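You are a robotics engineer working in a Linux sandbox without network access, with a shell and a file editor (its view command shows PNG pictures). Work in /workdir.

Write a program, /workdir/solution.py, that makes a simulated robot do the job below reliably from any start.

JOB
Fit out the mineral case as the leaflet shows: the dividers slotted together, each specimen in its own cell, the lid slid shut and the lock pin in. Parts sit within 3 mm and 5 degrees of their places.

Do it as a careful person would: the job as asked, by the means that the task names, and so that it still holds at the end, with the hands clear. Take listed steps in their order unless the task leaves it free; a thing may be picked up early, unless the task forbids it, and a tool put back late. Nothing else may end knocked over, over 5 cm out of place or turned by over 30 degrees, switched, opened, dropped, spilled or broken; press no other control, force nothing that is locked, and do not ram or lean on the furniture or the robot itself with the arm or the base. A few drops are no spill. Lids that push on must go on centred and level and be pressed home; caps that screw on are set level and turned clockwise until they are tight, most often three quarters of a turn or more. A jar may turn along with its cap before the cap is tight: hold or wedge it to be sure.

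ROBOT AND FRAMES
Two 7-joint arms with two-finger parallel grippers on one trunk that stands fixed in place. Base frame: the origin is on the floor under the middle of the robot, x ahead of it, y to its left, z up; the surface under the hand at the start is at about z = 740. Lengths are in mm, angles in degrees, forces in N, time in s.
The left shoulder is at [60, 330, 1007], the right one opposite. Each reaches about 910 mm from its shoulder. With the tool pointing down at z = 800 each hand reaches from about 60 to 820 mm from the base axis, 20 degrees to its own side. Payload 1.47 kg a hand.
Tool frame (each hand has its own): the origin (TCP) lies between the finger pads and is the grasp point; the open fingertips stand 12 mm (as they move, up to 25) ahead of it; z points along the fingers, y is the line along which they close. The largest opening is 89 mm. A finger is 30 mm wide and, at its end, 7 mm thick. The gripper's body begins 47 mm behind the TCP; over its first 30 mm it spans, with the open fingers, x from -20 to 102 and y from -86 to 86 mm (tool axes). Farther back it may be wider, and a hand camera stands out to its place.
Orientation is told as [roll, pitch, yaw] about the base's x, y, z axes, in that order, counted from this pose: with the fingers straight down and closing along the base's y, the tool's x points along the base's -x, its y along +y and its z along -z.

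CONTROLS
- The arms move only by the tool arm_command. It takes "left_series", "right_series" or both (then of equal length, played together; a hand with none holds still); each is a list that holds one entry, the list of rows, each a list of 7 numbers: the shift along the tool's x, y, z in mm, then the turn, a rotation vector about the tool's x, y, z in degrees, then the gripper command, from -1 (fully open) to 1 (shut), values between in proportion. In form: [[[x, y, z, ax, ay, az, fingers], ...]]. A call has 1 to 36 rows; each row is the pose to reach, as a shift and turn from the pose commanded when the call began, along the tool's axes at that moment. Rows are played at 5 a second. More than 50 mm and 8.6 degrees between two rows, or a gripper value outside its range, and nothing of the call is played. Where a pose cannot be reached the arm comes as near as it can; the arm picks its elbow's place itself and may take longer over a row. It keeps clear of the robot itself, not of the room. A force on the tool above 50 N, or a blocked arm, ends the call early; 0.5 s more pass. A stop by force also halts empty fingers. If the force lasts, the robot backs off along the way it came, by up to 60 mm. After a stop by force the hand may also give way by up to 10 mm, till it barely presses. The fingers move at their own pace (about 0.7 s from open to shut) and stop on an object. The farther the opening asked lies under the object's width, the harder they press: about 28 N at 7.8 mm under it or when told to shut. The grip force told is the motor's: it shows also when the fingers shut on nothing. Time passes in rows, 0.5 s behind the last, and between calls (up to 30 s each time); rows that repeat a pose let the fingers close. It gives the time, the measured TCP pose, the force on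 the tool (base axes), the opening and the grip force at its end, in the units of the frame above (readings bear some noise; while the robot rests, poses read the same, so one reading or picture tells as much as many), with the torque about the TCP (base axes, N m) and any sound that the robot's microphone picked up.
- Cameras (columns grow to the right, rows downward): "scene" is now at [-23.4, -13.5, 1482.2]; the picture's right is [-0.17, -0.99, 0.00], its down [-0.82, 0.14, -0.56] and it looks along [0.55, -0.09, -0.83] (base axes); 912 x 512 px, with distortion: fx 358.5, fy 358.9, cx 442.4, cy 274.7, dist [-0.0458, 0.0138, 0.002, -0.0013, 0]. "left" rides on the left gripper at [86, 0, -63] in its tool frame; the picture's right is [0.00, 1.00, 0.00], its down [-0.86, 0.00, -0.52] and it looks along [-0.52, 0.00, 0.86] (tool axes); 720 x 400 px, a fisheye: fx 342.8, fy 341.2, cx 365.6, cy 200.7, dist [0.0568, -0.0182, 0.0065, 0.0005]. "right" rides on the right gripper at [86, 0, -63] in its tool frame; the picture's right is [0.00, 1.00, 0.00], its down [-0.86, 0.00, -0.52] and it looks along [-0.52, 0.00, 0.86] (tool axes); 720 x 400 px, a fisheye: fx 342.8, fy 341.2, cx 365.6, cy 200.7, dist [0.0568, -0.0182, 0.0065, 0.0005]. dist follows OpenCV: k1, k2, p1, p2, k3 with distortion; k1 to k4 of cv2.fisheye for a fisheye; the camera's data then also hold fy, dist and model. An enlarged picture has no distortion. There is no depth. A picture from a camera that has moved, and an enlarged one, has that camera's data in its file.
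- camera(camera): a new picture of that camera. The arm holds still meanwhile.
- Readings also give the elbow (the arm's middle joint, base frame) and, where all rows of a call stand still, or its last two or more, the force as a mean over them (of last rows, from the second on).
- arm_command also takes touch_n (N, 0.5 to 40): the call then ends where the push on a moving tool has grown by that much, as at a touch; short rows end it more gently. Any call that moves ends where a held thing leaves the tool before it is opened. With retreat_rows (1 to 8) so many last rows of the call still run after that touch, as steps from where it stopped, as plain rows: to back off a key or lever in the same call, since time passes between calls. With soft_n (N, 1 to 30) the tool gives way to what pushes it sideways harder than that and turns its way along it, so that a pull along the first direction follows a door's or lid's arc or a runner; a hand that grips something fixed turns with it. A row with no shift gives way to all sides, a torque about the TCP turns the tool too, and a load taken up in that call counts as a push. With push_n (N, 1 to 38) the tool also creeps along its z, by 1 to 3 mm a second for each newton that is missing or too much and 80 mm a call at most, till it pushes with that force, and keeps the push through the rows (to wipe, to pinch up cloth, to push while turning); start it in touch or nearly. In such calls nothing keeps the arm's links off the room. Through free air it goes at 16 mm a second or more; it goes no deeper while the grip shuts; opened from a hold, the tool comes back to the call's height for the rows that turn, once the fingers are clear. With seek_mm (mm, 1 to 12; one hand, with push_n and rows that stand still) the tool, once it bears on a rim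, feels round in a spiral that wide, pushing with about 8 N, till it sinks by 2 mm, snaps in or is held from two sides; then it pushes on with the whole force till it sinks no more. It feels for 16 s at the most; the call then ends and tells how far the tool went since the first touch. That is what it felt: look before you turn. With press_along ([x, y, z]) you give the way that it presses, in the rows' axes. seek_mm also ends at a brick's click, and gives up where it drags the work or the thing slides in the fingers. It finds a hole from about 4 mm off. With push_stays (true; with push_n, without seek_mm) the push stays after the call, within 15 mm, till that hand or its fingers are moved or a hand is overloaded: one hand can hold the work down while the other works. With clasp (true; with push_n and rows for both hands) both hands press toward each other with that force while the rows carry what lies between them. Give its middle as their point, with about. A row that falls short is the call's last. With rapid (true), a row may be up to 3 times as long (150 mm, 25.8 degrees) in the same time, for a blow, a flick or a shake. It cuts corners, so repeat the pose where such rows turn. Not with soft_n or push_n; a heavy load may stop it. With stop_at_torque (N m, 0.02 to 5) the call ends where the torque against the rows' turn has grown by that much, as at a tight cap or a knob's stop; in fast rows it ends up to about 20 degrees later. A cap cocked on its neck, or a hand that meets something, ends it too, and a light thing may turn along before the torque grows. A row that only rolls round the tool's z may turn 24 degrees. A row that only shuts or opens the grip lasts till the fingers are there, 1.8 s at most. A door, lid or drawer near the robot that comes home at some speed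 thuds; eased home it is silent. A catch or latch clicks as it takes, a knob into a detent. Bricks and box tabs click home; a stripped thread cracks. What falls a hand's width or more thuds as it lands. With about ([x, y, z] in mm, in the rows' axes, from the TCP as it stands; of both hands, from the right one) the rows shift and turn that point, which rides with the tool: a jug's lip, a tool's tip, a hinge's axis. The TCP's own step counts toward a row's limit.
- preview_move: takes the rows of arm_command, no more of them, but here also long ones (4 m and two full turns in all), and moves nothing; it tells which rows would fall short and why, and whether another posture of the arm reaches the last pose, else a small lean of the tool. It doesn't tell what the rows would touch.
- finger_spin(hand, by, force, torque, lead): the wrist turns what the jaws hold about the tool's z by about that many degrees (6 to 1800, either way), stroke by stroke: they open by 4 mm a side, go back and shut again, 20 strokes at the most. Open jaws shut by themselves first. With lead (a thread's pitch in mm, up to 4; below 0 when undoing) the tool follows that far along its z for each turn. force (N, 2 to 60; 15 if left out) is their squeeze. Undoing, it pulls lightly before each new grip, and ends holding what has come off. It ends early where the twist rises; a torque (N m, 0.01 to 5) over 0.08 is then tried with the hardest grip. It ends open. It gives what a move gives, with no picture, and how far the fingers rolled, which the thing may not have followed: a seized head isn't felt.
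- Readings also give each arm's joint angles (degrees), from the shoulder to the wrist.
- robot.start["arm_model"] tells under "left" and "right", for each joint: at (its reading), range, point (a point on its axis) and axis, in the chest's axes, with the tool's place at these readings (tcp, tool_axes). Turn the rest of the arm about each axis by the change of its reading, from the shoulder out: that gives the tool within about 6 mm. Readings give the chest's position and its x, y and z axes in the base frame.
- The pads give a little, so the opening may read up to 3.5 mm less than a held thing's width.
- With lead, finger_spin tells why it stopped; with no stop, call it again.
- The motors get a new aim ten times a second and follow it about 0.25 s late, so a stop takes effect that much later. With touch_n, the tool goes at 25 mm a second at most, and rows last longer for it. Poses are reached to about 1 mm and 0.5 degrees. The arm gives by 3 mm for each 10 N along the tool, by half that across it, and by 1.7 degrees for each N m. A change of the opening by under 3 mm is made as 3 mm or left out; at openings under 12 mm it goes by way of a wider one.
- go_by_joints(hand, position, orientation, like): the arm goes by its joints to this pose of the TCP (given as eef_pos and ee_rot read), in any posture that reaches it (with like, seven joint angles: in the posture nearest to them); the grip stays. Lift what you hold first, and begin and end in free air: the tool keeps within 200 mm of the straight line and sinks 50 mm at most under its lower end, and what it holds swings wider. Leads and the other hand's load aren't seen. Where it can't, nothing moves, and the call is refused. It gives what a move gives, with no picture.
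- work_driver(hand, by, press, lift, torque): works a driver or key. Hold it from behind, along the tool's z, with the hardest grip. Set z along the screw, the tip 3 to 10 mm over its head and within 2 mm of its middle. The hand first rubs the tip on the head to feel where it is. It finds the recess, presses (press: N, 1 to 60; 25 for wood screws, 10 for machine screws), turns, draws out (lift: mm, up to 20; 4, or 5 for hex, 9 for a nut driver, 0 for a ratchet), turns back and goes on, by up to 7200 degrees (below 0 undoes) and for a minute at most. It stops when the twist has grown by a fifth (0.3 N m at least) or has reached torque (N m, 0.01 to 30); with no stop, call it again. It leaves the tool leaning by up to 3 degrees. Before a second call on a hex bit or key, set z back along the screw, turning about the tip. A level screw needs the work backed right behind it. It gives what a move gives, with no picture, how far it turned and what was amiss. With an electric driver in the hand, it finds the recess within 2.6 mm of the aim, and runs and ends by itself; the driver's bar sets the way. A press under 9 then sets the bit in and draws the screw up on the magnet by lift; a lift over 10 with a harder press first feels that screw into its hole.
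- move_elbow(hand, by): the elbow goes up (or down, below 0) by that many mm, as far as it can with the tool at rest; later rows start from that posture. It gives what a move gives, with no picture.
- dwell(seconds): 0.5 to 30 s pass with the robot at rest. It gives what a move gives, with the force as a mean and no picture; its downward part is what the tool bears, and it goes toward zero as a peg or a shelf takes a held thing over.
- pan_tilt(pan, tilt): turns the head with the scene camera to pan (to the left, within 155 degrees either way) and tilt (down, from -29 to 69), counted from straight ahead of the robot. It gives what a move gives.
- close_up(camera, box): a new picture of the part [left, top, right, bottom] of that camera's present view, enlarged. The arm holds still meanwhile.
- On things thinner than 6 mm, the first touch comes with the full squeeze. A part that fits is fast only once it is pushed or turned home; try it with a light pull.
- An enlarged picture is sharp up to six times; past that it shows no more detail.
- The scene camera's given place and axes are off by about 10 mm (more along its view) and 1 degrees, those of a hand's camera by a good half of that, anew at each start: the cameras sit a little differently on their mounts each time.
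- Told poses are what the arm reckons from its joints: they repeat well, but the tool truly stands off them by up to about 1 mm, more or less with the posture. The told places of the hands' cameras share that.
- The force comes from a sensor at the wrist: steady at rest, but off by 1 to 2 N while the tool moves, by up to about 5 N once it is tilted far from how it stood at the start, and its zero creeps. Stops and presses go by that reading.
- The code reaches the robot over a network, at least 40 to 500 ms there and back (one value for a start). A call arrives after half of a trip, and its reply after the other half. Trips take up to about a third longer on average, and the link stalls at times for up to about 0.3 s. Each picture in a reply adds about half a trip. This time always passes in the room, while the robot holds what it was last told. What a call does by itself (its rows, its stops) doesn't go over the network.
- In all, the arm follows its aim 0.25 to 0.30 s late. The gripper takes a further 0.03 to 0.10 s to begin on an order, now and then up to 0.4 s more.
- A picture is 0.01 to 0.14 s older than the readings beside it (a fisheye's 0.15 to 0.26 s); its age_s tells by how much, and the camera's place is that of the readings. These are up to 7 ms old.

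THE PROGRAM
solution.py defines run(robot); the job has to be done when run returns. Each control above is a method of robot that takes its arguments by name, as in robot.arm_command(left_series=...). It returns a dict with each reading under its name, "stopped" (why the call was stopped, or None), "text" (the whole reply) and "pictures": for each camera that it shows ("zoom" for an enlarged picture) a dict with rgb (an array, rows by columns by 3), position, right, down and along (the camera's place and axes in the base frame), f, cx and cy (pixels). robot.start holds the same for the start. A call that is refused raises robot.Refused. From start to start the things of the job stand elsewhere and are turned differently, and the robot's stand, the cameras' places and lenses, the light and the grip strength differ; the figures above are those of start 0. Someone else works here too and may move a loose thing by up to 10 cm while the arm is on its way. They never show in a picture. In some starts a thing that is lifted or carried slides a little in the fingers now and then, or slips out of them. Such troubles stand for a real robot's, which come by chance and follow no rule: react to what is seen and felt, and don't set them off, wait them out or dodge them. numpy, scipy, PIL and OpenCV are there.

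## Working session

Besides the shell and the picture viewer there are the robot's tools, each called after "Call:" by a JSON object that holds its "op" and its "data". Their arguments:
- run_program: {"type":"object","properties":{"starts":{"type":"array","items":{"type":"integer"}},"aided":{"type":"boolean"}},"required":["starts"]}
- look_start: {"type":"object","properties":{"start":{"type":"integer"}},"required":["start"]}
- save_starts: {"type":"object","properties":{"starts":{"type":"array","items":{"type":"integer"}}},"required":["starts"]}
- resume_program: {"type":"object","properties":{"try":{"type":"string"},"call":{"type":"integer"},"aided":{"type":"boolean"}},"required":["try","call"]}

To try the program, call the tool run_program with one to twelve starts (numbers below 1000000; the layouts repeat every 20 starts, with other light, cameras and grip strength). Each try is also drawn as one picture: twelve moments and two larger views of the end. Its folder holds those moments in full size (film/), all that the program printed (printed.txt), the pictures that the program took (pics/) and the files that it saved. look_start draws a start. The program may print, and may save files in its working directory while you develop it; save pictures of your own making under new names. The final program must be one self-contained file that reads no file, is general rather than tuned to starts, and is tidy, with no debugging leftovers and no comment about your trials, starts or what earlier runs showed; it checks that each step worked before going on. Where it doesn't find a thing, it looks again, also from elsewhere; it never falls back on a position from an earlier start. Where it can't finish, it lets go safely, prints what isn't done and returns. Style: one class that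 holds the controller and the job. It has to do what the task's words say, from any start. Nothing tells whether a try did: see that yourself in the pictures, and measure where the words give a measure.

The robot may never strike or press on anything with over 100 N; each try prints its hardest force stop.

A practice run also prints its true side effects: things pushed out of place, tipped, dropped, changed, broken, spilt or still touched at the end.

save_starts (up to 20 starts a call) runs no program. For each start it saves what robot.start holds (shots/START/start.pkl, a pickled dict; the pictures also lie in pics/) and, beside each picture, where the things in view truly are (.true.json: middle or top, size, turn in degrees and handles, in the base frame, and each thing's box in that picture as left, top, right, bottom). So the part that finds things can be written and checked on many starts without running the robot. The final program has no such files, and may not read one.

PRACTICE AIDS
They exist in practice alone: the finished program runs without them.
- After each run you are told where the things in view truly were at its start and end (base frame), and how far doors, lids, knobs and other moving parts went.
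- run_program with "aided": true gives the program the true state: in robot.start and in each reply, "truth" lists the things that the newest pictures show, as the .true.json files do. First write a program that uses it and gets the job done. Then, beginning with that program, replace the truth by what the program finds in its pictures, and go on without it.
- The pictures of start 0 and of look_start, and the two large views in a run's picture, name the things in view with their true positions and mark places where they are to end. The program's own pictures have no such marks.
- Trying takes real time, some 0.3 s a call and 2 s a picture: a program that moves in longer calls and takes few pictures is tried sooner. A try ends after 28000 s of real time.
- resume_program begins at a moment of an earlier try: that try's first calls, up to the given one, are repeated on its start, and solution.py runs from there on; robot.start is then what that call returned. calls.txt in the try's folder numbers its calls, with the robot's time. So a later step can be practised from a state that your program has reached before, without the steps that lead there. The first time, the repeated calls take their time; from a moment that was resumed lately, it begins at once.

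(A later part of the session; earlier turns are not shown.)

```bash
cd /workdir; ls; ls runs | tail -12; wc -l src/*.py; cat build.sh; cat lab.py
```

```text
__pycache__
ba.py
build.sh
colours.pkl
dev.py
e1.py
e2.py
e3.py
e4.py
e5.py
e6.py
e7.py
e8.py
e9.py
ed.py
f2.py
f3.py
fit.py
lab.py
lay.py
lg
main.py
mon.py
off.py
pics
runs
shots
solution.py
src
start0
state.pkl
survey.pkl
t1.py
t10.py
t11.py
t12.py
t2.py
t3.py
t4.py
t5.py
t6.py
t7.py
t8.py
t9.py
xs.py
017_start18
017_start19
018_start3
018_start8
019_start3
019_start8
020_start0
020_start1
020_start10
020_start13
020_start3
020_start5
  141 src/00_head.py
   24 src/10_init.py
  101 src/20_motion.py
   78 src/25_hands.py
  101 src/30_camera.py
   99 src/40_models.py
  152 src/50_fit.py
  173 src/60_table.py
  178 src/70_case.py
  259 src/80_job.py
 1306 total
#!/bin/bash
cd /workdir; cat src/[0-9]*.py > main.py; python3 -c "import main"
import sys,time,pickle,traceback,os,copy; sys.path.insert(0,'/workdir')
import main
from main import *
np.set_printoptions(suppress=True,precision=2,linewidth=200)
def ps(P): return 'None' if P is None else '(%.1f %.1f %.1f | yaw %.2f tilt %.1f)'%(*P[:3,3],yaw_of(P),tilt_of(P))
STATE=('correction','active','load','occupied','to_cards','case','loose','seated','filled','lid_on','grip')
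class Tap:
    def __init__(s,robot): s.r=robot; s.n=0; s.f=open('log.txt','w',buffering=1); s.start=robot.start; s.Refused=robot.Refused; s.truth=robot.start.get('truth')
    def __getattr__(s,name):
        def call(**kw):
            s.n+=1; arg=' '.join('%s=%s'%(k.replace('_series',''),len(v[0]) if k.endswith('series') else (np.round(v,1).tolist() if isinstance(v,(list,float)) else v)) for k,v in kw.items() if k not in('orientation','like'))
            try: r=getattr(s.r,name)(**kw)
            except s.Refused as e: s.f.write(f'#{s.n} {name} {arg} REFUSED {e}\n'); raise
            s.truth=r.get('truth',s.truth)
            h=kw.get('hand') or ('left' if 'left_series' in kw else 'right' if 'right_series' in kw else s.job.active or 'right')
            if name=='dwell': pass
            elif name in('camera','close_up'): s.f.write(f'#{s.n} {name} {kw["camera"]}\n')
            elif h+'_eef_pos' in r:
                ex=[x for x in r['text'].split('\n') if not x.startswith(('left_','right_','chest','head','clock','stopped','right joints','left joints'))]
                s.f.write(f"#{s.n} t{r['clock']} {name.replace('arm_command','')} {arg} -> {r[h+'_eef_pos']} {r[h+'_ee_rot']} F{r[h+'_force']} gap {r[h+'_finger_gap']} q{np.round(r[h+'_joint angles']).astype(int).tolist()} {'STOP '+r['stopped'] if r['stopped'] else ''} {'EX '+str(ex) if ex else ''}\n")
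            else: s.f.write(f"#{s.n} {name} {r['text'][:400]}\n")
            return r
        return call
class Lab(MineralCaseJob):
    def __init__(s,robot):
        if not robot.start.get('pictures',{}).keys()>={'scene','left','right'}: robot.start['pictures']={}
        super().__init__(Tap(robot)); s.robot.job=s; s.depth=0; s.skip=None; s.t0=time.time()
    def resume(s,run,call):
        st=pickle.load(open(f'/workdir/runs/{run}/state{call}.pkl','rb')); s.skip=st.pop('step'); vars(s).update(st); return s
    def log(s,*a): s.robot.f.write('   '+' '.join(ps(x) if getattr(x,'shape',0)==(4,4) else str(x) for x in a)+'\n')
    def view_of(s,camera,picture):
        v=super().view_of(camera,picture); v.n=s.robot.n; return v
    def look(s,*a,**k):
        v=super().look(*a,**k)
        d={k:x for k,x in vars(v).items() if k not in('rgb','tone')}; d['jpg']=cv2.imencode('.jpg',v.rgb.astype(np.uint8)[...,::-1],[1,95,cv2.IMWRITE_JPEG_SAMPLING_FACTOR,cv2.IMWRITE_JPEG_SAMPLING_FACTOR_444])[1]
        d['state']={k:getattr(s,k) for k in('correction','case','seated','filled','lid_on','loose')}; d['truth']=s.robot.truth; d['by']=sys._getframe(1).f_code.co_name; d['step']=getattr(s,'step',None)
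        with open('views.pkl','ab') as f: pickle.dump(d,f)
        return v
    def true(s,name): return [a for a in s.robot.truth or [] if name in a['name']]
    def fitlog(s,f,what,model,pose,a,k):
        by=sys._getframe(2).f_code.co_name; s.depth+=1
        try: r=f(*a,**k)
        finally: s.depth-=1
        if not s.depth and by not in('spot_specimens','<genexpr>','calibrate','measure') and not (by=='<listcomp>' and sys._getframe(3).f_code.co_name=='held_specimen') and by!='<listcomp>' and not (by=='held_specimen'): s.log(what,by,ps(r.pose),'moved',step_of(inv(pose)@r.pose).round(1),'score %.2f/%d'%(r.score,r.seen))
        return r
    def track(s,model,pose,*a,**k): return s.fitlog(super().track,'track',model,pose,(model,pose,*a),k)
    def find(s,model,views,frame,*a,**k): return s.fitlog(super().find,'find',model,frame,(model,views,frame,*a),k)
    def sight_case(s,*a): r=super().sight_case(*a); s.log('sight',r.pose,'%.2f'%r.score); return r
    def align(s,h,seat,held,*a): r=super().align(h,seat,held,*a); s.log('held moved',step_of(inv(held)@r).round(1)); return r
    def feel(s,*a,**k): r=super().feel(*a,**k); s.log('feel',sys._getframe(1).f_code.co_name,'left %.1f'%r); return r
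    def adjust_camera(s,c,*a): r=super().adjust_camera(c,*a); s.log('camera',c,s.correction[c],r); return r
    def survey(s): super().survey(); s.log('SURVEY',s.case,{k:[p[:2,3].round().tolist() for p in v[:1]] for k,v in s.loose.items()})
    def require(s,c,msg):
        if not c: s.log('TROUBLE',msg)
        super().require(c,msg)
    def attempt(s,step,*a):
        s.step=(step.__name__,a)
        if s.skip and s.skip!=s.step: return True
        s.skip=None
        s.log('=====',step.__name__,a,'after call',s.robot.n,'real %.0f'%(time.time()-s.t0))
        pickle.dump({**{k:getattr(s,k) for k in STATE+('lens','aim')},'step':s.step},open(f'state{s.robot.n}.pkl','wb'))
        return super().attempt(step,*a)
    def run(s):
        try: super().run()
        except Exception: s.log(traceback.format_exc()); print(traceback.format_exc()[-400:]); return
        s.step=('end',()); s.look('scene',apply(s.case,1.2*CASE_OUTLINE)); c=s.true('case')
        if c:
            C=flat(*c[0]['centre'][:2],TABLE,c[0]['yaw']); out=[]
            for a in s.robot.truth[1:]:
                n=a['name'].split()[0]; p=apply(inv(C),a['centre'])
                if n in CELLS: out.append('%s %s %d'%(n[:3],(p-CELLS[n][:3,3]).round().astype(int).tolist(),wrap(a['yaw']-c[0]['yaw'])))
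                else: out.append('%s %s'%(n[0],p.round().astype(int).tolist()))
            s.log('END','; '.join(out))
def load_views(run):
    V={}
    with open(run+'/views.pkl','rb') as f:
        while True:
            try: d=pickle.load(f)
            except EOFError: break
            V[d['n']]=Lazy(**d)
    return V
class Lazy(SimpleNamespace):
    def __getattr__(v,k):
        if k not in('rgb','tone'): raise AttributeError(k)
        v.rgb=cv2.imdecode(v.jpg,1)[...,::-1].astype(np.float32); v.tone=cv2.GaussianBlur(np.sqrt(v.rgb+4.0),(0,0),0.9); return getattr(v,k)
```

```bash
cd /workdir; cat src/00_head.py src/10_init.py src/20_motion.py
```

```text
"""Fits out the mineral case: dividers, twelve specimens, sliding lid and lock pin.

Every part is found by fitting a model of its edges to the pictures. The hand cameras are
calibrated on the case, each part is looked at just before it is gripped and again in the
fingers, and each step is checked by touch or sight before the next one begins.

Poses are 4 x 4 matrices in mm, angles are in degrees. A part's frame has its origin on its
underside. The case's x points to the low wall that the lid enters over, its y to the back.
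"""
from types import SimpleNamespace

import cv2
import numpy as np
from numpy.linalg import inv, norm
from scipy import fft, ndimage
from scipy.optimize import linear_sum_assignment
from scipy.sparse import csgraph, csr_matrix
from scipy.spatial.transform import Rotation


def rot(axis, angle):
    matrix = np.eye(4)
    matrix[:3, :3] = Rotation.from_euler(axis, angle, degrees=True).as_matrix()
    return matrix


def shift(x, y, z):
    matrix = np.eye(4)
    matrix[:3, 3] = x, y, z
    return matrix


def nudge(step):
    """The pose for a shift and a rotation vector."""
    matrix = shift(*step[:3])
    matrix[:3, :3] = Rotation.from_rotvec(step[3:6], degrees=True).as_matrix()
    return matrix


def step_of(pose):
    return np.r_[pose[:3, 3], Rotation.from_matrix(pose[:3, :3]).as_rotvec(degrees=True)]


def apply(pose, points):
    return np.asarray(points, float) @ pose[:3, :3].T + pose[:3, 3]


def wrap(angle):
    return (angle + 180.0) % 360.0 - 180.0


def yaw_of(pose):
    return np.degrees(np.arctan2(-pose[0, 1], pose[1, 1]))


def tilt_of(pose):
    return np.degrees(np.arccos(np.clip(abs(pose[2, 2]), 0.0, 1.0)))


def flat(x, y, z, yaw):
    return shift(x, y, z) @ rot("z", yaw)


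def tool_at(x, y, z, yaw, lean=0.0):
    """The tool pointing down; a positive lean raises the camera's side."""
    return flat(x, y, z, yaw) @ rot("y", 180.0 + lean)


def grips(x, y, z, turns, leans=(0,)):
    """Tool poses in a part's frame with the fingertips at this point of it."""
    return [tool_at(x, y, z + 12.0 * abs(np.sin(np.radians(lean))), turn, lean) @ shift(0, 0, -25)
            for lean in leans for turn in turns]


def corners(x, y, z=0.0):
    return np.array([(a, b, z) for a in x for b in y], float)


TABLE = 740.0
CRUISE = TABLE + 105.0
MAP_X, MAP_Y = np.arange(120.0, 1000.0, 5.0), np.arange(-900.0, 700.0, 5.0)
CARD_SLOPE = 0.5

SHOULDER = {"right": np.array([60.0, -330.0, 1007.0]), "left": np.array([60.0, 330.0, 1007.0])}
HOME = {hand: (tool_at(400, at[1], 1000, 180), (0, -27, 0, 137, 0, 70, 0)) for hand, at in SHOULDER.items()}
PARKED = {"left": (tool_at(200, 640, 1050, 240), (-66, -27, 0, 129, 0, 78, -6)),
          "right": (tool_at(250, -560, 1050, 180), (0, -46, -34, 133, -24, 87, -24))}
WRIST_BACK, WRIST_SIDE, STRETCH, ROLL_LIMIT = 247.0, 76.0, (130.0, 634.0), 160.0
HAND = np.vstack([corners((-15, 15), (-30, 30), 25), corners((-30, 30), (-75, 75), -47),
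                  corners((105,), (-30, 30), -47), corners((-50, 50), (-50, 50), -150)])
CAMERA_MOUNT = shift(86.0, 0.0, -63.0) @ rot("xyz", [-31.1, 0.0, 90.0])
FULL_GAP = 88.8
FINGERTIP = ([0.0, 6.5, 22.0, 44.0, 66.0, 89.0], [24.1, 24.8, 25.2, 23.6, 19.7, 13.0])

FLOOR, LEDGE, RIM = 7.0, 41.0, 51.0
CASE_OUTLINE = corners((-122.5, 122.5), (-92, 92))
PITCH, GRID_X = 54.0, -3.5
HOLE_X, HANDLE_TOP, LID_NOSE = 114.5, 18.0, -117.0
PIN_HEAD, PIN_SHAFT = 14.8, 27.5
PIN_SEAT = shift(HOLE_X, 0.0, LEDGE + HANDLE_TOP) @ rot("y", 90.0)
DIVIDER_LENGTH = {"long": 218.0, "short": 164.0}
DIVIDER_HEIGHT, BASE_TOP = 20.0, 6.0
DIVIDER_SEATS = [("long", flat(GRID_X, y * PITCH, FLOOR, 0.0)) for y in (0.5, -0.5)] + [
    ("short", flat(GRID_X + x * PITCH, 0.0, FLOOR, 90.0)) for x in (-1, 0, 1)]
KEY = [["pyrite", "malachite", "quartz", "garnet"],
       ["lapis", "calcite", "obsidian", "sulphur"],
       ["amethyst", "galena", "rhodonite", "amazonite"]]
CELLS = {name: shift(GRID_X + (column - 1.5) * PITCH, (1 - row) * PITCH, FLOOR)
         for row, names in enumerate(KEY) for column, name in enumerate(names)}

# Each mineral's red, green and blue, as logarithms of their ratios to those of its white base.
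COLOURS = {"pyrite": (-0.26, -0.48, -1.21), "malachite": (-1.33, -0.45, -0.83), "quartz": (0.13, 0.15, 0.22),
           "garnet": (-0.56, -1.55, -1.5), "lapis": (-0.85, -0.59, 0.06), "calcite": (0.24, -0.03, -0.75),
           "obsidian": (-1.4, -1.4, -1.4), "sulphur": (0.05, -0.03, -1.36), "amethyst": (-0.51, -0.86, -0.2),
           "galena": (-0.9, -0.9, -0.85), "rhodonite": (0.17, -0.25, -0.07), "amazonite": (-0.48, 0.07, 0.08)}

# Grips, the better ones first. A specimen goes into its cell with the fingers closing from front to back.
SQUARE_GRIPS = grips(0, 2, 12, (0, 180))
SPECIMEN_GRIPS = (grips(0, 2, 12, (0, 180), (0, 10, 20, -15)) + grips(0, 2, 12, (90, 270), (0, 10, 20, -15))
                  + grips(0, 2, 12, range(0, 360, 30), (20, 30, 40)))
DIVIDER_GRIP = {kind: grips(75.0 - length / 2.0, 0, 6, (0,))[0] for kind, length in DIVIDER_LENGTH.items()}
LID_GRIPS = grips(HOLE_X, 0, 6, (-90, 90), (0, 10, 20, -10))
WALL_GRIPS = grips(-118, 0, RIM - 10, (90, 270)) + [grip for y in (-87.5, 87.5)
                                                    for grip in grips(0, y, RIM - 10, (0, 180))]
PIN_GRIPS = grips(-7, 0, -5, (180, 0))
LEANING_PIN_GRIP = tool_at(-7, 0, 0, 180, 50) @ shift(9, 0, -17)

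# Ways to turn a colour into one value in which a part is brighter than what lies round it.
SHADES = {"wood on red": lambda tone: tone[..., 1], "wood on green": lambda tone: tone[..., 0] - tone[..., 1],
          "brass": lambda tone: 2.0 * (tone[..., 1] - tone[..., 2]),
          "white": lambda tone: 2.5 * tone.min(-1) - 1.5 * tone.max(-1)}

# How far a fit may move a pose: shifts along and turns about the part's own axes.
ON_TABLE = (10.0, 10.0, 0.0, 0.0, 0.0, 10.0)
NEARLY_LEVEL = (10.0, 10.0, 10.0, 1.0, 1.0, 10.0)
FLAT_ON_TABLE = (10.0, 10.0, 1.5, 0.0, 0.0, 10.0)


class MineralCaseJob:
    """The controller of both arms and the job that it does with them."""

    def __init__(self, robot):
        self.robot = robot
        self.reading = robot.start
        self.aim = {hand: self.told_pose(hand) for hand in SHOULDER}
        self.grip = {hand: self.gap(hand) for hand in SHOULDER}
        self.lens = dict(robot.start["pictures"])
        self.correction = {camera: np.zeros(7) for camera in ("scene", "left", "right")}
        self.models = {"lid": self.lid_model(), "pin": self.pin_model(),
                       "base": self.specimen_model(False), "specimen": self.specimen_model(True),
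                       "long": self.divider_model("long"), "short": self.divider_model("short")}
        self.active = None
        self.load = None
        self.occupied = self.to_cards = None
        self.case = None
        self.loose = {}
        self.seated = []
        self.filled = []
        self.lid_on = False

    @staticmethod
    def require(condition, complaint):
        if not condition:
            raise RuntimeError(complaint)

    # ---------------------------------------------------------------- motion

    def told_pose(self, hand):
        return (shift(*self.reading[f"{hand}_eef_pos"]) @ rot("xyz", self.reading[f"{hand}_ee_rot"])
                @ rot("y", 180.0))

    def gap(self, hand):
        return self.reading[f"{hand}_finger_gap"]

    def force(self, hand):
        return np.array(self.reading.get(f"{hand}_mean force", self.reading[f"{hand}_force"]))

    @staticmethod
    def fingertip(gap):
        """How far the fingertips stand ahead of the TCP at this opening."""
        return float(np.interp(gap, *FINGERTIP))

    def play(self, hand, poses, gap=None, **options):
        """Sends the poses as rows. Tells whether all of them were reached."""
        if gap is not None:
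            self.grip[hand] = gap
        fingers = float(np.clip(1.0 - 2.0 * self.grip[hand] / FULL_GAP, -1.0, 1.0))
        for first in range(0, len(poses), 36):
            batch = poses[first:first + 36]
            origin = inv(self.aim[hand])
            rows = [[*map(float, step_of(origin @ pose)), fingers] for pose in batch]
            self.reading = self.robot.arm_command(**{f"{hand}_series": [rows]}, **options)
            miss = step_of(inv(batch[-1]) @ self.told_pose(hand))
            short = bool(self.reading["stopped"]) or "out of reach" in self.reading["text"]
            adrift = norm(miss[:3]) > 8.0 or norm(miss[3:]) > 4.0
            self.aim[hand] = self.told_pose(hand) if short or adrift or "push_n" in options else batch[-1]
            if short or (adrift and "push_n" not in options):
                return False
        return True

    @staticmethod
    def between(start, end, stride, turn=7.0):
        """Evenly spaced poses on the straight way from one pose to another."""
        way = step_of(inv(start) @ end)
        count = int(np.ceil(max(norm(way[:3]) / stride, norm(way[3:]) / turn, 1.0)))
        return [start @ nudge(way * k / count) for k in range(1, count + 1)]

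    def move(self, hand, *goals, stride=30.0, turn=7.0, gap=None, **options):
        """Goes through the goals on straight lines."""
        poses = [self.aim[hand]]
        for goal in goals:
            poses += self.between(poses[-1], goal, stride, turn)
        return self.play(hand, poses[1:], gap, **options)

    def set_gap(self, hand, gap):
        self.play(hand, [self.aim[hand]] * 3, gap)
        return self.gap(hand)

    def rest(self, seconds=0.5):
        self.reading = self.robot.dwell(seconds=seconds)

    @staticmethod
    def bearing(hand, pose):
        offset = pose[:2, 3] - SHOULDER[hand][:2]
        return np.degrees(np.arctan2(offset[1], offset[0]))

    def roll(self, hand, pose):
        """The last joint's angle with the elbow up; it cannot pass through 180."""
        return wrap(180.0 - yaw_of(pose) + self.bearing(hand, pose))

    def sweep(self, hand, start, end, stride):
        """Like between, but the tool turns the way round that the last joint allows."""
        turn = (self.bearing(hand, end) - self.roll(hand, end)
                - self.bearing(hand, start) + self.roll(hand, start))
        unturned = rot("z", -turn)[:3, :3] @ end[:3, :3]
        lean = Rotation.from_matrix(unturned @ start[:3, :3].T).as_rotvec(degrees=True)
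        way = end[:3, 3] - start[:3, 3]
        count = int(np.ceil(max(norm(way) / stride, (abs(turn) + norm(lean)) / 8.0, 1.0)))
        poses = []
        for part in np.arange(1, count + 1) / count:
            pose = rot("z", turn * part) @ nudge(np.r_[0, 0, 0, lean * part]) @ start
            pose[:3, 3] = start[:3, 3] + way * part
            poses.append(pose)
        return poses

    def go_by_joints(self, hand, pose, like):
        angles = Rotation.from_matrix((pose @ rot("y", 180.0))[:3, :3]).as_euler("xyz", degrees=True)
        self.reading = self.robot.go_by_joints(hand=hand, position=pose[:3, 3].tolist(),
                                               orientation=angles.tolist(), like=list(like))
        self.aim[hand] = self.told_pose(hand)

    def travel(self, hand, goal, height, gap=None, stride=45.0):
        """Goes up to that height of the TCP if it is lower, across, and down to the goal."""
        start = self.aim[hand]
        up, over = (shift(0, 0, max(0.0, height - pose[2, 3])) @ pose for pose in (start, goal))
        poses = self.between(start, up, 25.0) if up[2, 3] > start[2, 3] + 1.0 else []
        poses += self.sweep(hand, up, over, stride)
        if over[2, 3] > goal[2, 3] + 1.0:
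            poses += self.between(over, goal, 25.0)
        return self.play(hand, poses, gap)

    def feel(self, hand, goal, force, stride=2.5):
        """Goes slowly toward the goal till it touches. Returns how far from it the tool stands."""
        self.move(hand, goal, stride=stride, touch_n=force)
        return norm(goal[:3, 3] - self.aim[hand][:3, 3])
```

```bash
cd /workdir; cat src/25_hands.py src/30_camera.py src/40_models.py
```

```text
    # ---------------------------------------------------------------- what the hands can do, and doing it

    def usable(self, hand, pose, spare=0.0):
        """Whether the arm reaches this pose with its elbow up, and the hand stays off the cards."""
        wrist = apply(pose, (0, 0, -WRIST_BACK)) - SHOULDER[hand]
        along = wrist @ pose[:3, 2]
        stretch = np.hypot(along, norm(wrist - along * pose[:3, 2]) - WRIST_SIDE)
        return (STRETCH[0] + spare < stretch < STRETCH[1] - spare
                and abs(self.roll(hand, pose)) < ROLL_LIMIT - spare / 2.0
                and self.clear_of_cards(apply(pose, HAND), 5.0 + spare))

    def choose(self, options, poses, hands=tuple(SHOULDER), spare=0.0):
        """The first grip with which a hand can hold a part at all these poses, and that hand."""
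        for grip in options:
            for hand in hands:
                if all(self.usable(hand, pose @ grip, spare) for pose in poses):
                    return hand, grip
        return None

    def viewpoint(self, hand, point, distance, turn=0.0, side=0.0):
        """A pose from which the hand's camera sees the point; the tool leans if the point is far."""
        target = shift(*point)
        for lean in (0, 10, 20, 30, 40, -15):
            pose = (target @ tool_at(0, 0, 0, 180.0 + self.bearing(hand, target), lean)
                    @ rot("z", turn) @ shift(0, side, -distance))
            if self.usable(hand, pose):
                return pose
        return None

    def park(self):
        """Takes the working arm out of the scene camera's view of the table."""
        if self.active:
            self.travel(self.active, HOME[self.active][0], CRUISE)
            self.go_by_joints(self.active, *PARKED[self.active])
            self.active = None

    def use(self, hand):
        """One arm works at a time; the other one is parked."""
        if hand != self.active:
            self.park()
            self.map_table()
            self.go_by_joints(hand, *HOME[hand])
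            self.active = hand

    def go(self, hand, pose, gap=None):
        self.use(hand)
        self.require(self.travel(hand, pose, CRUISE, gap), f"the {hand} hand did not get there")

    def grasp(self, hand, pose, widths, opening):
        """Comes in along the fingers and shuts them on something within these widths."""
        self.move(hand, pose @ shift(0, 0, -25))
        self.require(self.feel(hand, pose, 5.0, 4.0) < 3.0, "the fingers met something on their way down")
        self.shut(hand, widths, opening)

    def shut(self, hand, widths, opening):
        self.load = SimpleNamespace(origin=self.aim[hand], opening=opening)
        self.require(widths[0] < self.set_gap(hand, 0.0) < widths[1], "the fingers missed it")

    def lift(self, hand, height=25.0):
        self.require(self.move(hand, self.aim[hand] @ shift(0, 0, -height), stride=7.0), "it was lost as it was lifted")

    def carry(self, hand, pose):
        self.require(self.travel(hand, pose, CRUISE, stride=30.0) and self.gap(hand) > 1.5, "it was lost on the way")

    def release(self, hand, gap, retreat=60.0):
        self.set_gap(hand, gap)
        self.load = None
        start = self.aim[hand]
        self.play(hand, self.between(start, start @ shift(0, 0, -24), 8.0)
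                  + self.between(start @ shift(0, 0, -24), start @ shift(0, 0, -retreat), 25.0))

    def set_down(self, hand, pose):
        """Carries the load to this pose of the tool and leaves it there, if it bears on the table."""
        self.carry(hand, pose @ shift(0, 0, -45))
        self.feel(hand, pose @ shift(0, 0, -8), 4.0, 4.0)
        self.require(self.feel(hand, shift(0, 0, -2) @ pose, 3.0) < 12.0, "its place on the table is taken")
        self.release(hand, self.load.opening)

    # ---------------------------------------------------------------- cameras

    def view_of(self, camera, picture):
        axes = np.array([picture["right"], picture["down"], picture["along"]], float).T
        told = shift(*picture["position"])
        told[:3, :3] = Rotation.from_matrix(axes).as_matrix()
        rgb = np.asarray(picture["rgb"], np.float32)
        view = SimpleNamespace(
            camera=camera, told=told, rgb=rgb, tone=cv2.GaussianBlur(np.sqrt(rgb + 4.0), (0, 0), 0.9),
            focal=np.array([picture["f"], picture.get("fy", picture["f"])]),
            centre=np.array([picture["cx"], picture["cy"]]),
            model=picture.get("model"), dist=picture.get("dist"), tool=None, gap=None)
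        if camera != "scene":
            view.tool, view.gap = told @ inv(CAMERA_MOUNT), self.gap(camera)
        return view

    def look(self, camera, points=None, margin=12.0):
        """A new picture; with points, a close-up that holds them. A hand first comes to rest."""
        if camera != "scene":
            self.rest()
        if points is None:
            picture = self.robot.camera(camera=camera)["pictures"][camera]
        else:
            whole = self.view_of(camera, self.lens[camera])
            if camera != "scene":
                whole.told = self.aim[camera] @ CAMERA_MOUNT
            pixels = self.project(whole, points)
            size = np.array(whole.rgb.shape[1::-1], float) - 1.0
            low = np.clip(pixels.min(0) - margin, 0.0, size - 60.0)
            high = np.clip(pixels.max(0) + margin, low + 60.0, size)
            picture = self.robot.close_up(camera=camera, box=[*map(float, low), *map(float, high)])
            picture = picture["pictures"]["zoom"]
        view = self.view_of(camera, picture)
        if camera != "scene" and norm(self.force(camera)) < 4.0:
            self.aim[camera] = view.tool
        return view

    def eye(self, view, correction=None):
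        correction = self.correction[view.camera] if correction is None else correction
        return view.told @ nudge(correction)

    def project(self, view, points, correction=None):
        correction = self.correction[view.camera] if correction is None else correction
        x, y, z = np.moveaxis(apply(inv(self.eye(view, correction)), points), -1, 0)
        if view.model == "fisheye":
            radius = np.hypot(x, y) + 1e-9
            angle = np.arctan2(radius, z)
            scale = angle * np.polyval([*view.dist[::-1], 1.0], angle ** 2) / radius
            x, y = x * scale, y * scale
        else:
            z = np.maximum(z, 1e-3)
            x, y = x / z, y / z
            if view.model:
                k1, k2, p1, p2, k3 = view.dist
                r2 = x * x + y * y
                scale = np.polyval([k3, k2, k1, 1.0], r2)
                x, y = (x * scale + 2 * p1 * x * y + p2 * (r2 + 2 * x * x),
                        y * scale + 2 * p2 * x * y + p1 * (r2 + 2 * y * y))
        return np.stack([x, y], -1) * view.focal * (1.0 + correction[6] / 100.0) + view.centre

    def sample(self, view, points, image=None):
        """The picture's values at a 2-d array of points, and which of them it shows."""
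        pixels = self.project(view, points).astype(np.float32)
        image = view.rgb if image is None else image
        values = cv2.remap(image, pixels[..., 0], pixels[..., 1], cv2.INTER_LINEAR,
                           borderMode=cv2.BORDER_REPLICATE)
        return values, self.shows(view, points, pixels)

    def shows(self, view, points, pixels, border=3.0):
        size = np.array(view.rgb.shape[1::-1])
        shown = ((pixels > border) & (pixels < size - 1 - border)).all(-1)
        if view.tool is not None:
            to_tool = inv(view.tool)
            shown[shown] = ~self.hidden(apply(to_tool, points[shown]), apply(to_tool, self.eye(view)[:3, 3]),
                                        self.finger_boxes(view.gap), -1.0)
        return shown

    def finger_boxes(self, gap):
        tip, half = self.fingertip(gap), gap / 2.0
        boxes = [(-20, 20, -55, 55, -120, -47)]
        for side in (-1, 1):
            boxes += [(-15, 15, side * half, side * (half + 12), tip - 42, tip),
                      (-15, 15, side * (half + 3), side * (half + 50), -60, tip - 42)]
        return boxes

    @staticmethod
    def hidden(points, eye, boxes, shrink=0.5):
        """Which points have one of the boxes between them and the eye."""
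        blocked = np.zeros(len(points), bool)
        rate = 1.0 / (eye - points + 1e-9)
        for box in np.array(boxes, float).reshape(-1, 3, 2):
            first, second = (box.min(1) + shrink - points) * rate, (box.max(1) - shrink - points) * rate
            enter, leave = np.minimum(first, second).max(1), np.maximum(first, second).min(1)
            blocked |= (leave > np.maximum(enter, 0.0)) & (enter < 1.0)
        return blocked

    @staticmethod
    def lattice(pose, xs, ys, z=0.0):
        x, y = np.meshgrid(xs, ys)
        return apply(pose, np.stack([x, y, np.full_like(x, z, float)], -1))

    # ---------------------------------------------------------------- edge models of the parts

    @staticmethod
    def edge_model(edges, boxes, shade=None, turned=False):
        """Samples edges (start, end, spacing, and perhaps the side from which alone it counts).
        With a shade, the part is taken to be the brighter side in it, which lies to the
        left of each edge as seen from above."""
        points, along, facing, index = [], [], [], []
        for number, (start, end, spacing, *side) in enumerate(edges):
            start, way = np.array(start, float), np.subtract(end, start)
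            count = max(1, round(norm(way) / spacing))
            points.append(start + np.outer((np.arange(count) + 0.5) / count, way))
            along += [way / norm(way)] * count
            facing += [side[0] if side else np.zeros(3)] * count
            index += [number] * count
        return SimpleNamespace(points=np.vstack(points), along=np.array(along), facing=np.array(facing),
                               index=np.array(index), boxes=boxes, shade=shade, turned=turned)

    @staticmethod
    def outline(edges, bottom):
        """Turns top edges into the silhouette of a slab: where its side shows, the bottom edge counts."""
        both = []
        for start, end, spacing in edges:
            outward = np.cross(np.subtract(end, start), (0, 0, 1))
            both += [(start, end, spacing, -outward), ((*start[:2], bottom), (*end[:2], bottom), spacing, outward)]
        return both

    @staticmethod
    def rectangle(x0, x1, y0, y1, z, spacing, inset=0.0):
        return [((x0 + inset, y0, z), (x1 - inset, y0, z), spacing),
                ((x1, y0 + inset, z), (x1, y1 - inset, z), spacing),
                ((x1 - inset, y1, z), (x0 + inset, y1, z), spacing),
                ((x0, y1 - inset, z), (x0, y0 + inset, z), spacing)]

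    def case_model(self):
        """The case with what has been put into it so far."""
        top = FLOOR + DIVIDER_HEIGHT
        edges = [((-122.5, -89, RIM), (-122.5, 89, RIM), 5), ((-113.5, -80, RIM), (-113.5, 80, RIM), 5)]
        boxes = [(-122.5, -113.5, -92, 92, 0, RIM), (106.5, 122.5, -92, 92, 0, LEDGE)]
        for side in (-1, 1):
            edges += [((-120, side * 92, RIM), (120, side * 92, RIM), 5),
                      ((-111, side * 83, RIM), (102, side * 83, RIM), 5)]
            boxes += [(-122.5, 122.5, side * 83, side * 92, 0, LEDGE), (-122.5, 122.5, side * 87, side * 92, 0, RIM),
                      (-122.5, 105, side * 83, side * 92, 46, RIM)]
        if self.lid_on:
            return self.edge_model(edges, boxes + [(106.5, 122.5, -86, 86, LEDGE, LEDGE + HANDLE_TOP)])
        edges += [((x, -80, LEDGE), (x, 80, LEDGE), 4) for x in (106.5, 122.5)]
        edges += self.rectangle(HOLE_X - 2.8, HOLE_X + 2.8, -2.8, 2.8, LEDGE, 1.2, 1.0)
        for name, cell in CELLS.items():
            x, y = cell[:2, 3]
            if name in self.filled:
                boxes += [(x - 25, x + 25, y - 25, y + 25, 0, FLOOR + BASE_TOP), (x - 14, x + 14, y - 12, y + 16, 0, 35)]
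            for turn in (0, 90, 180, 270):
                side = flat(x, y, 0.0, turn)
                beyond = apply(side, (PITCH, 0, 0))
                if abs(beyond[0] - GRID_X) > 100 or abs(beyond[1]) > 80:
                    edges += [(apply(side, (out, -19, z)), apply(side, (out, 19, z)), 5)
                              for out, z in ((25, FLOOR), (29, top))]
                    boxes.append(apply(side, [(25, -25, 0), (29, 25, top - 4)]).T.ravel())
        for kind, seat in (DIVIDER_SEATS[k] for k in self.seated):
            half = DIVIDER_LENGTH[kind] / 2.0
            for middle in np.arange(28.0 - half, half, PITCH):
                edges += [(apply(seat, (middle - 20, y, DIVIDER_HEIGHT)), apply(seat, (middle + 20, y, DIVIDER_HEIGHT)), 8)
                          for y in (-2, 2)]
            boxes.append(apply(seat, [(-half, -2, 0), (half, 2, DIVIDER_HEIGHT)]).T.ravel())
        return self.edge_model(edges, boxes)

    def lid_model(self):
        edges = [((-117, -80, 3), (-117, 80, 3), 5), ((-99.7, -67, 4), (-99.7, 67, 4), 5)]
        edges += self.rectangle(106.5, 122.5, -86, 86, HANDLE_TOP, 3, 2)
        edges += self.rectangle(HOLE_X - 2.6, HOLE_X + 2.6, -2.6, 2.6, HANDLE_TOP, 0.4, 2.0)
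        for side in (-1, 1):
            edges += [((-98, side * y, 4), (104, side * y, 4), 5) for y in (69.3, 86)]
        return self.edge_model(edges, [(106.5, 122.5, -86, 86, 0, HANDLE_TOP)])

    def divider_model(self, kind):
        half, top = DIVIDER_LENGTH[kind] / 2.0, DIVIDER_HEIGHT
        stops = [-half, -58, -50, -4, 4, 50, 58, half] if kind == "long" else [-half, half]
        edges = []
        for start, end in zip(stops[::2], stops[1::2]):
            edges += [((start + 1, -2, top), (end - 1, -2, top), 3), ((end - 1, 2, top), (start + 1, 2, top), 3)]
            for x, side in ((start, -1), (end, 1)):
                edges.append(((x, -0.8 * side, top), (x, 0.8 * side, top), 0.2 if abs(x) == half else 0.5))
        return self.edge_model(edges, [(-half, half, -2, 2, 0, top)], shade=SHADES["wood on red"])

    def specimen_model(self, with_label):
        edges = self.outline(self.rectangle(-23.5, 23.5, -23.5, 23.5, BASE_TOP, 1.2, 1.0), 2.0)
        if with_label:
            label = self.rectangle(-18.0, 18.0, -22.1, -15.9, BASE_TOP + 0.5, 0.0, 0.7)
            edges += [(start, end, spacing) for (start, end, _), spacing in zip(label, (2.0, 0.3, 2.0, 0.3))]
        return self.edge_model(edges, [(-12, 12, -12, 12, BASE_TOP, 26)], shade=SHADES["white"])

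    def pin_model(self):
        profile = [(-14.8, 0.0), (-14.0, 3.5), (-12.0, 7.0), (-0.5, 7.0), (0.5, 2.25), (23.5, 2.25), (27.5, 1.0), (27.6, 0.0)]
        edges = []
        for (x0, r0), (x1, r1), spacing in zip(profile, profile[1:], (2, 2, 0.7, 2, 0.8, 0.5, 0.4)):
            edges += [((x0, -r0, 0), (x1, -r1, 0), spacing), ((x1, r1, 0), (x0, r0, 0), spacing)]
        return self.edge_model(edges, [], shade=SHADES["brass"], turned=True)
```

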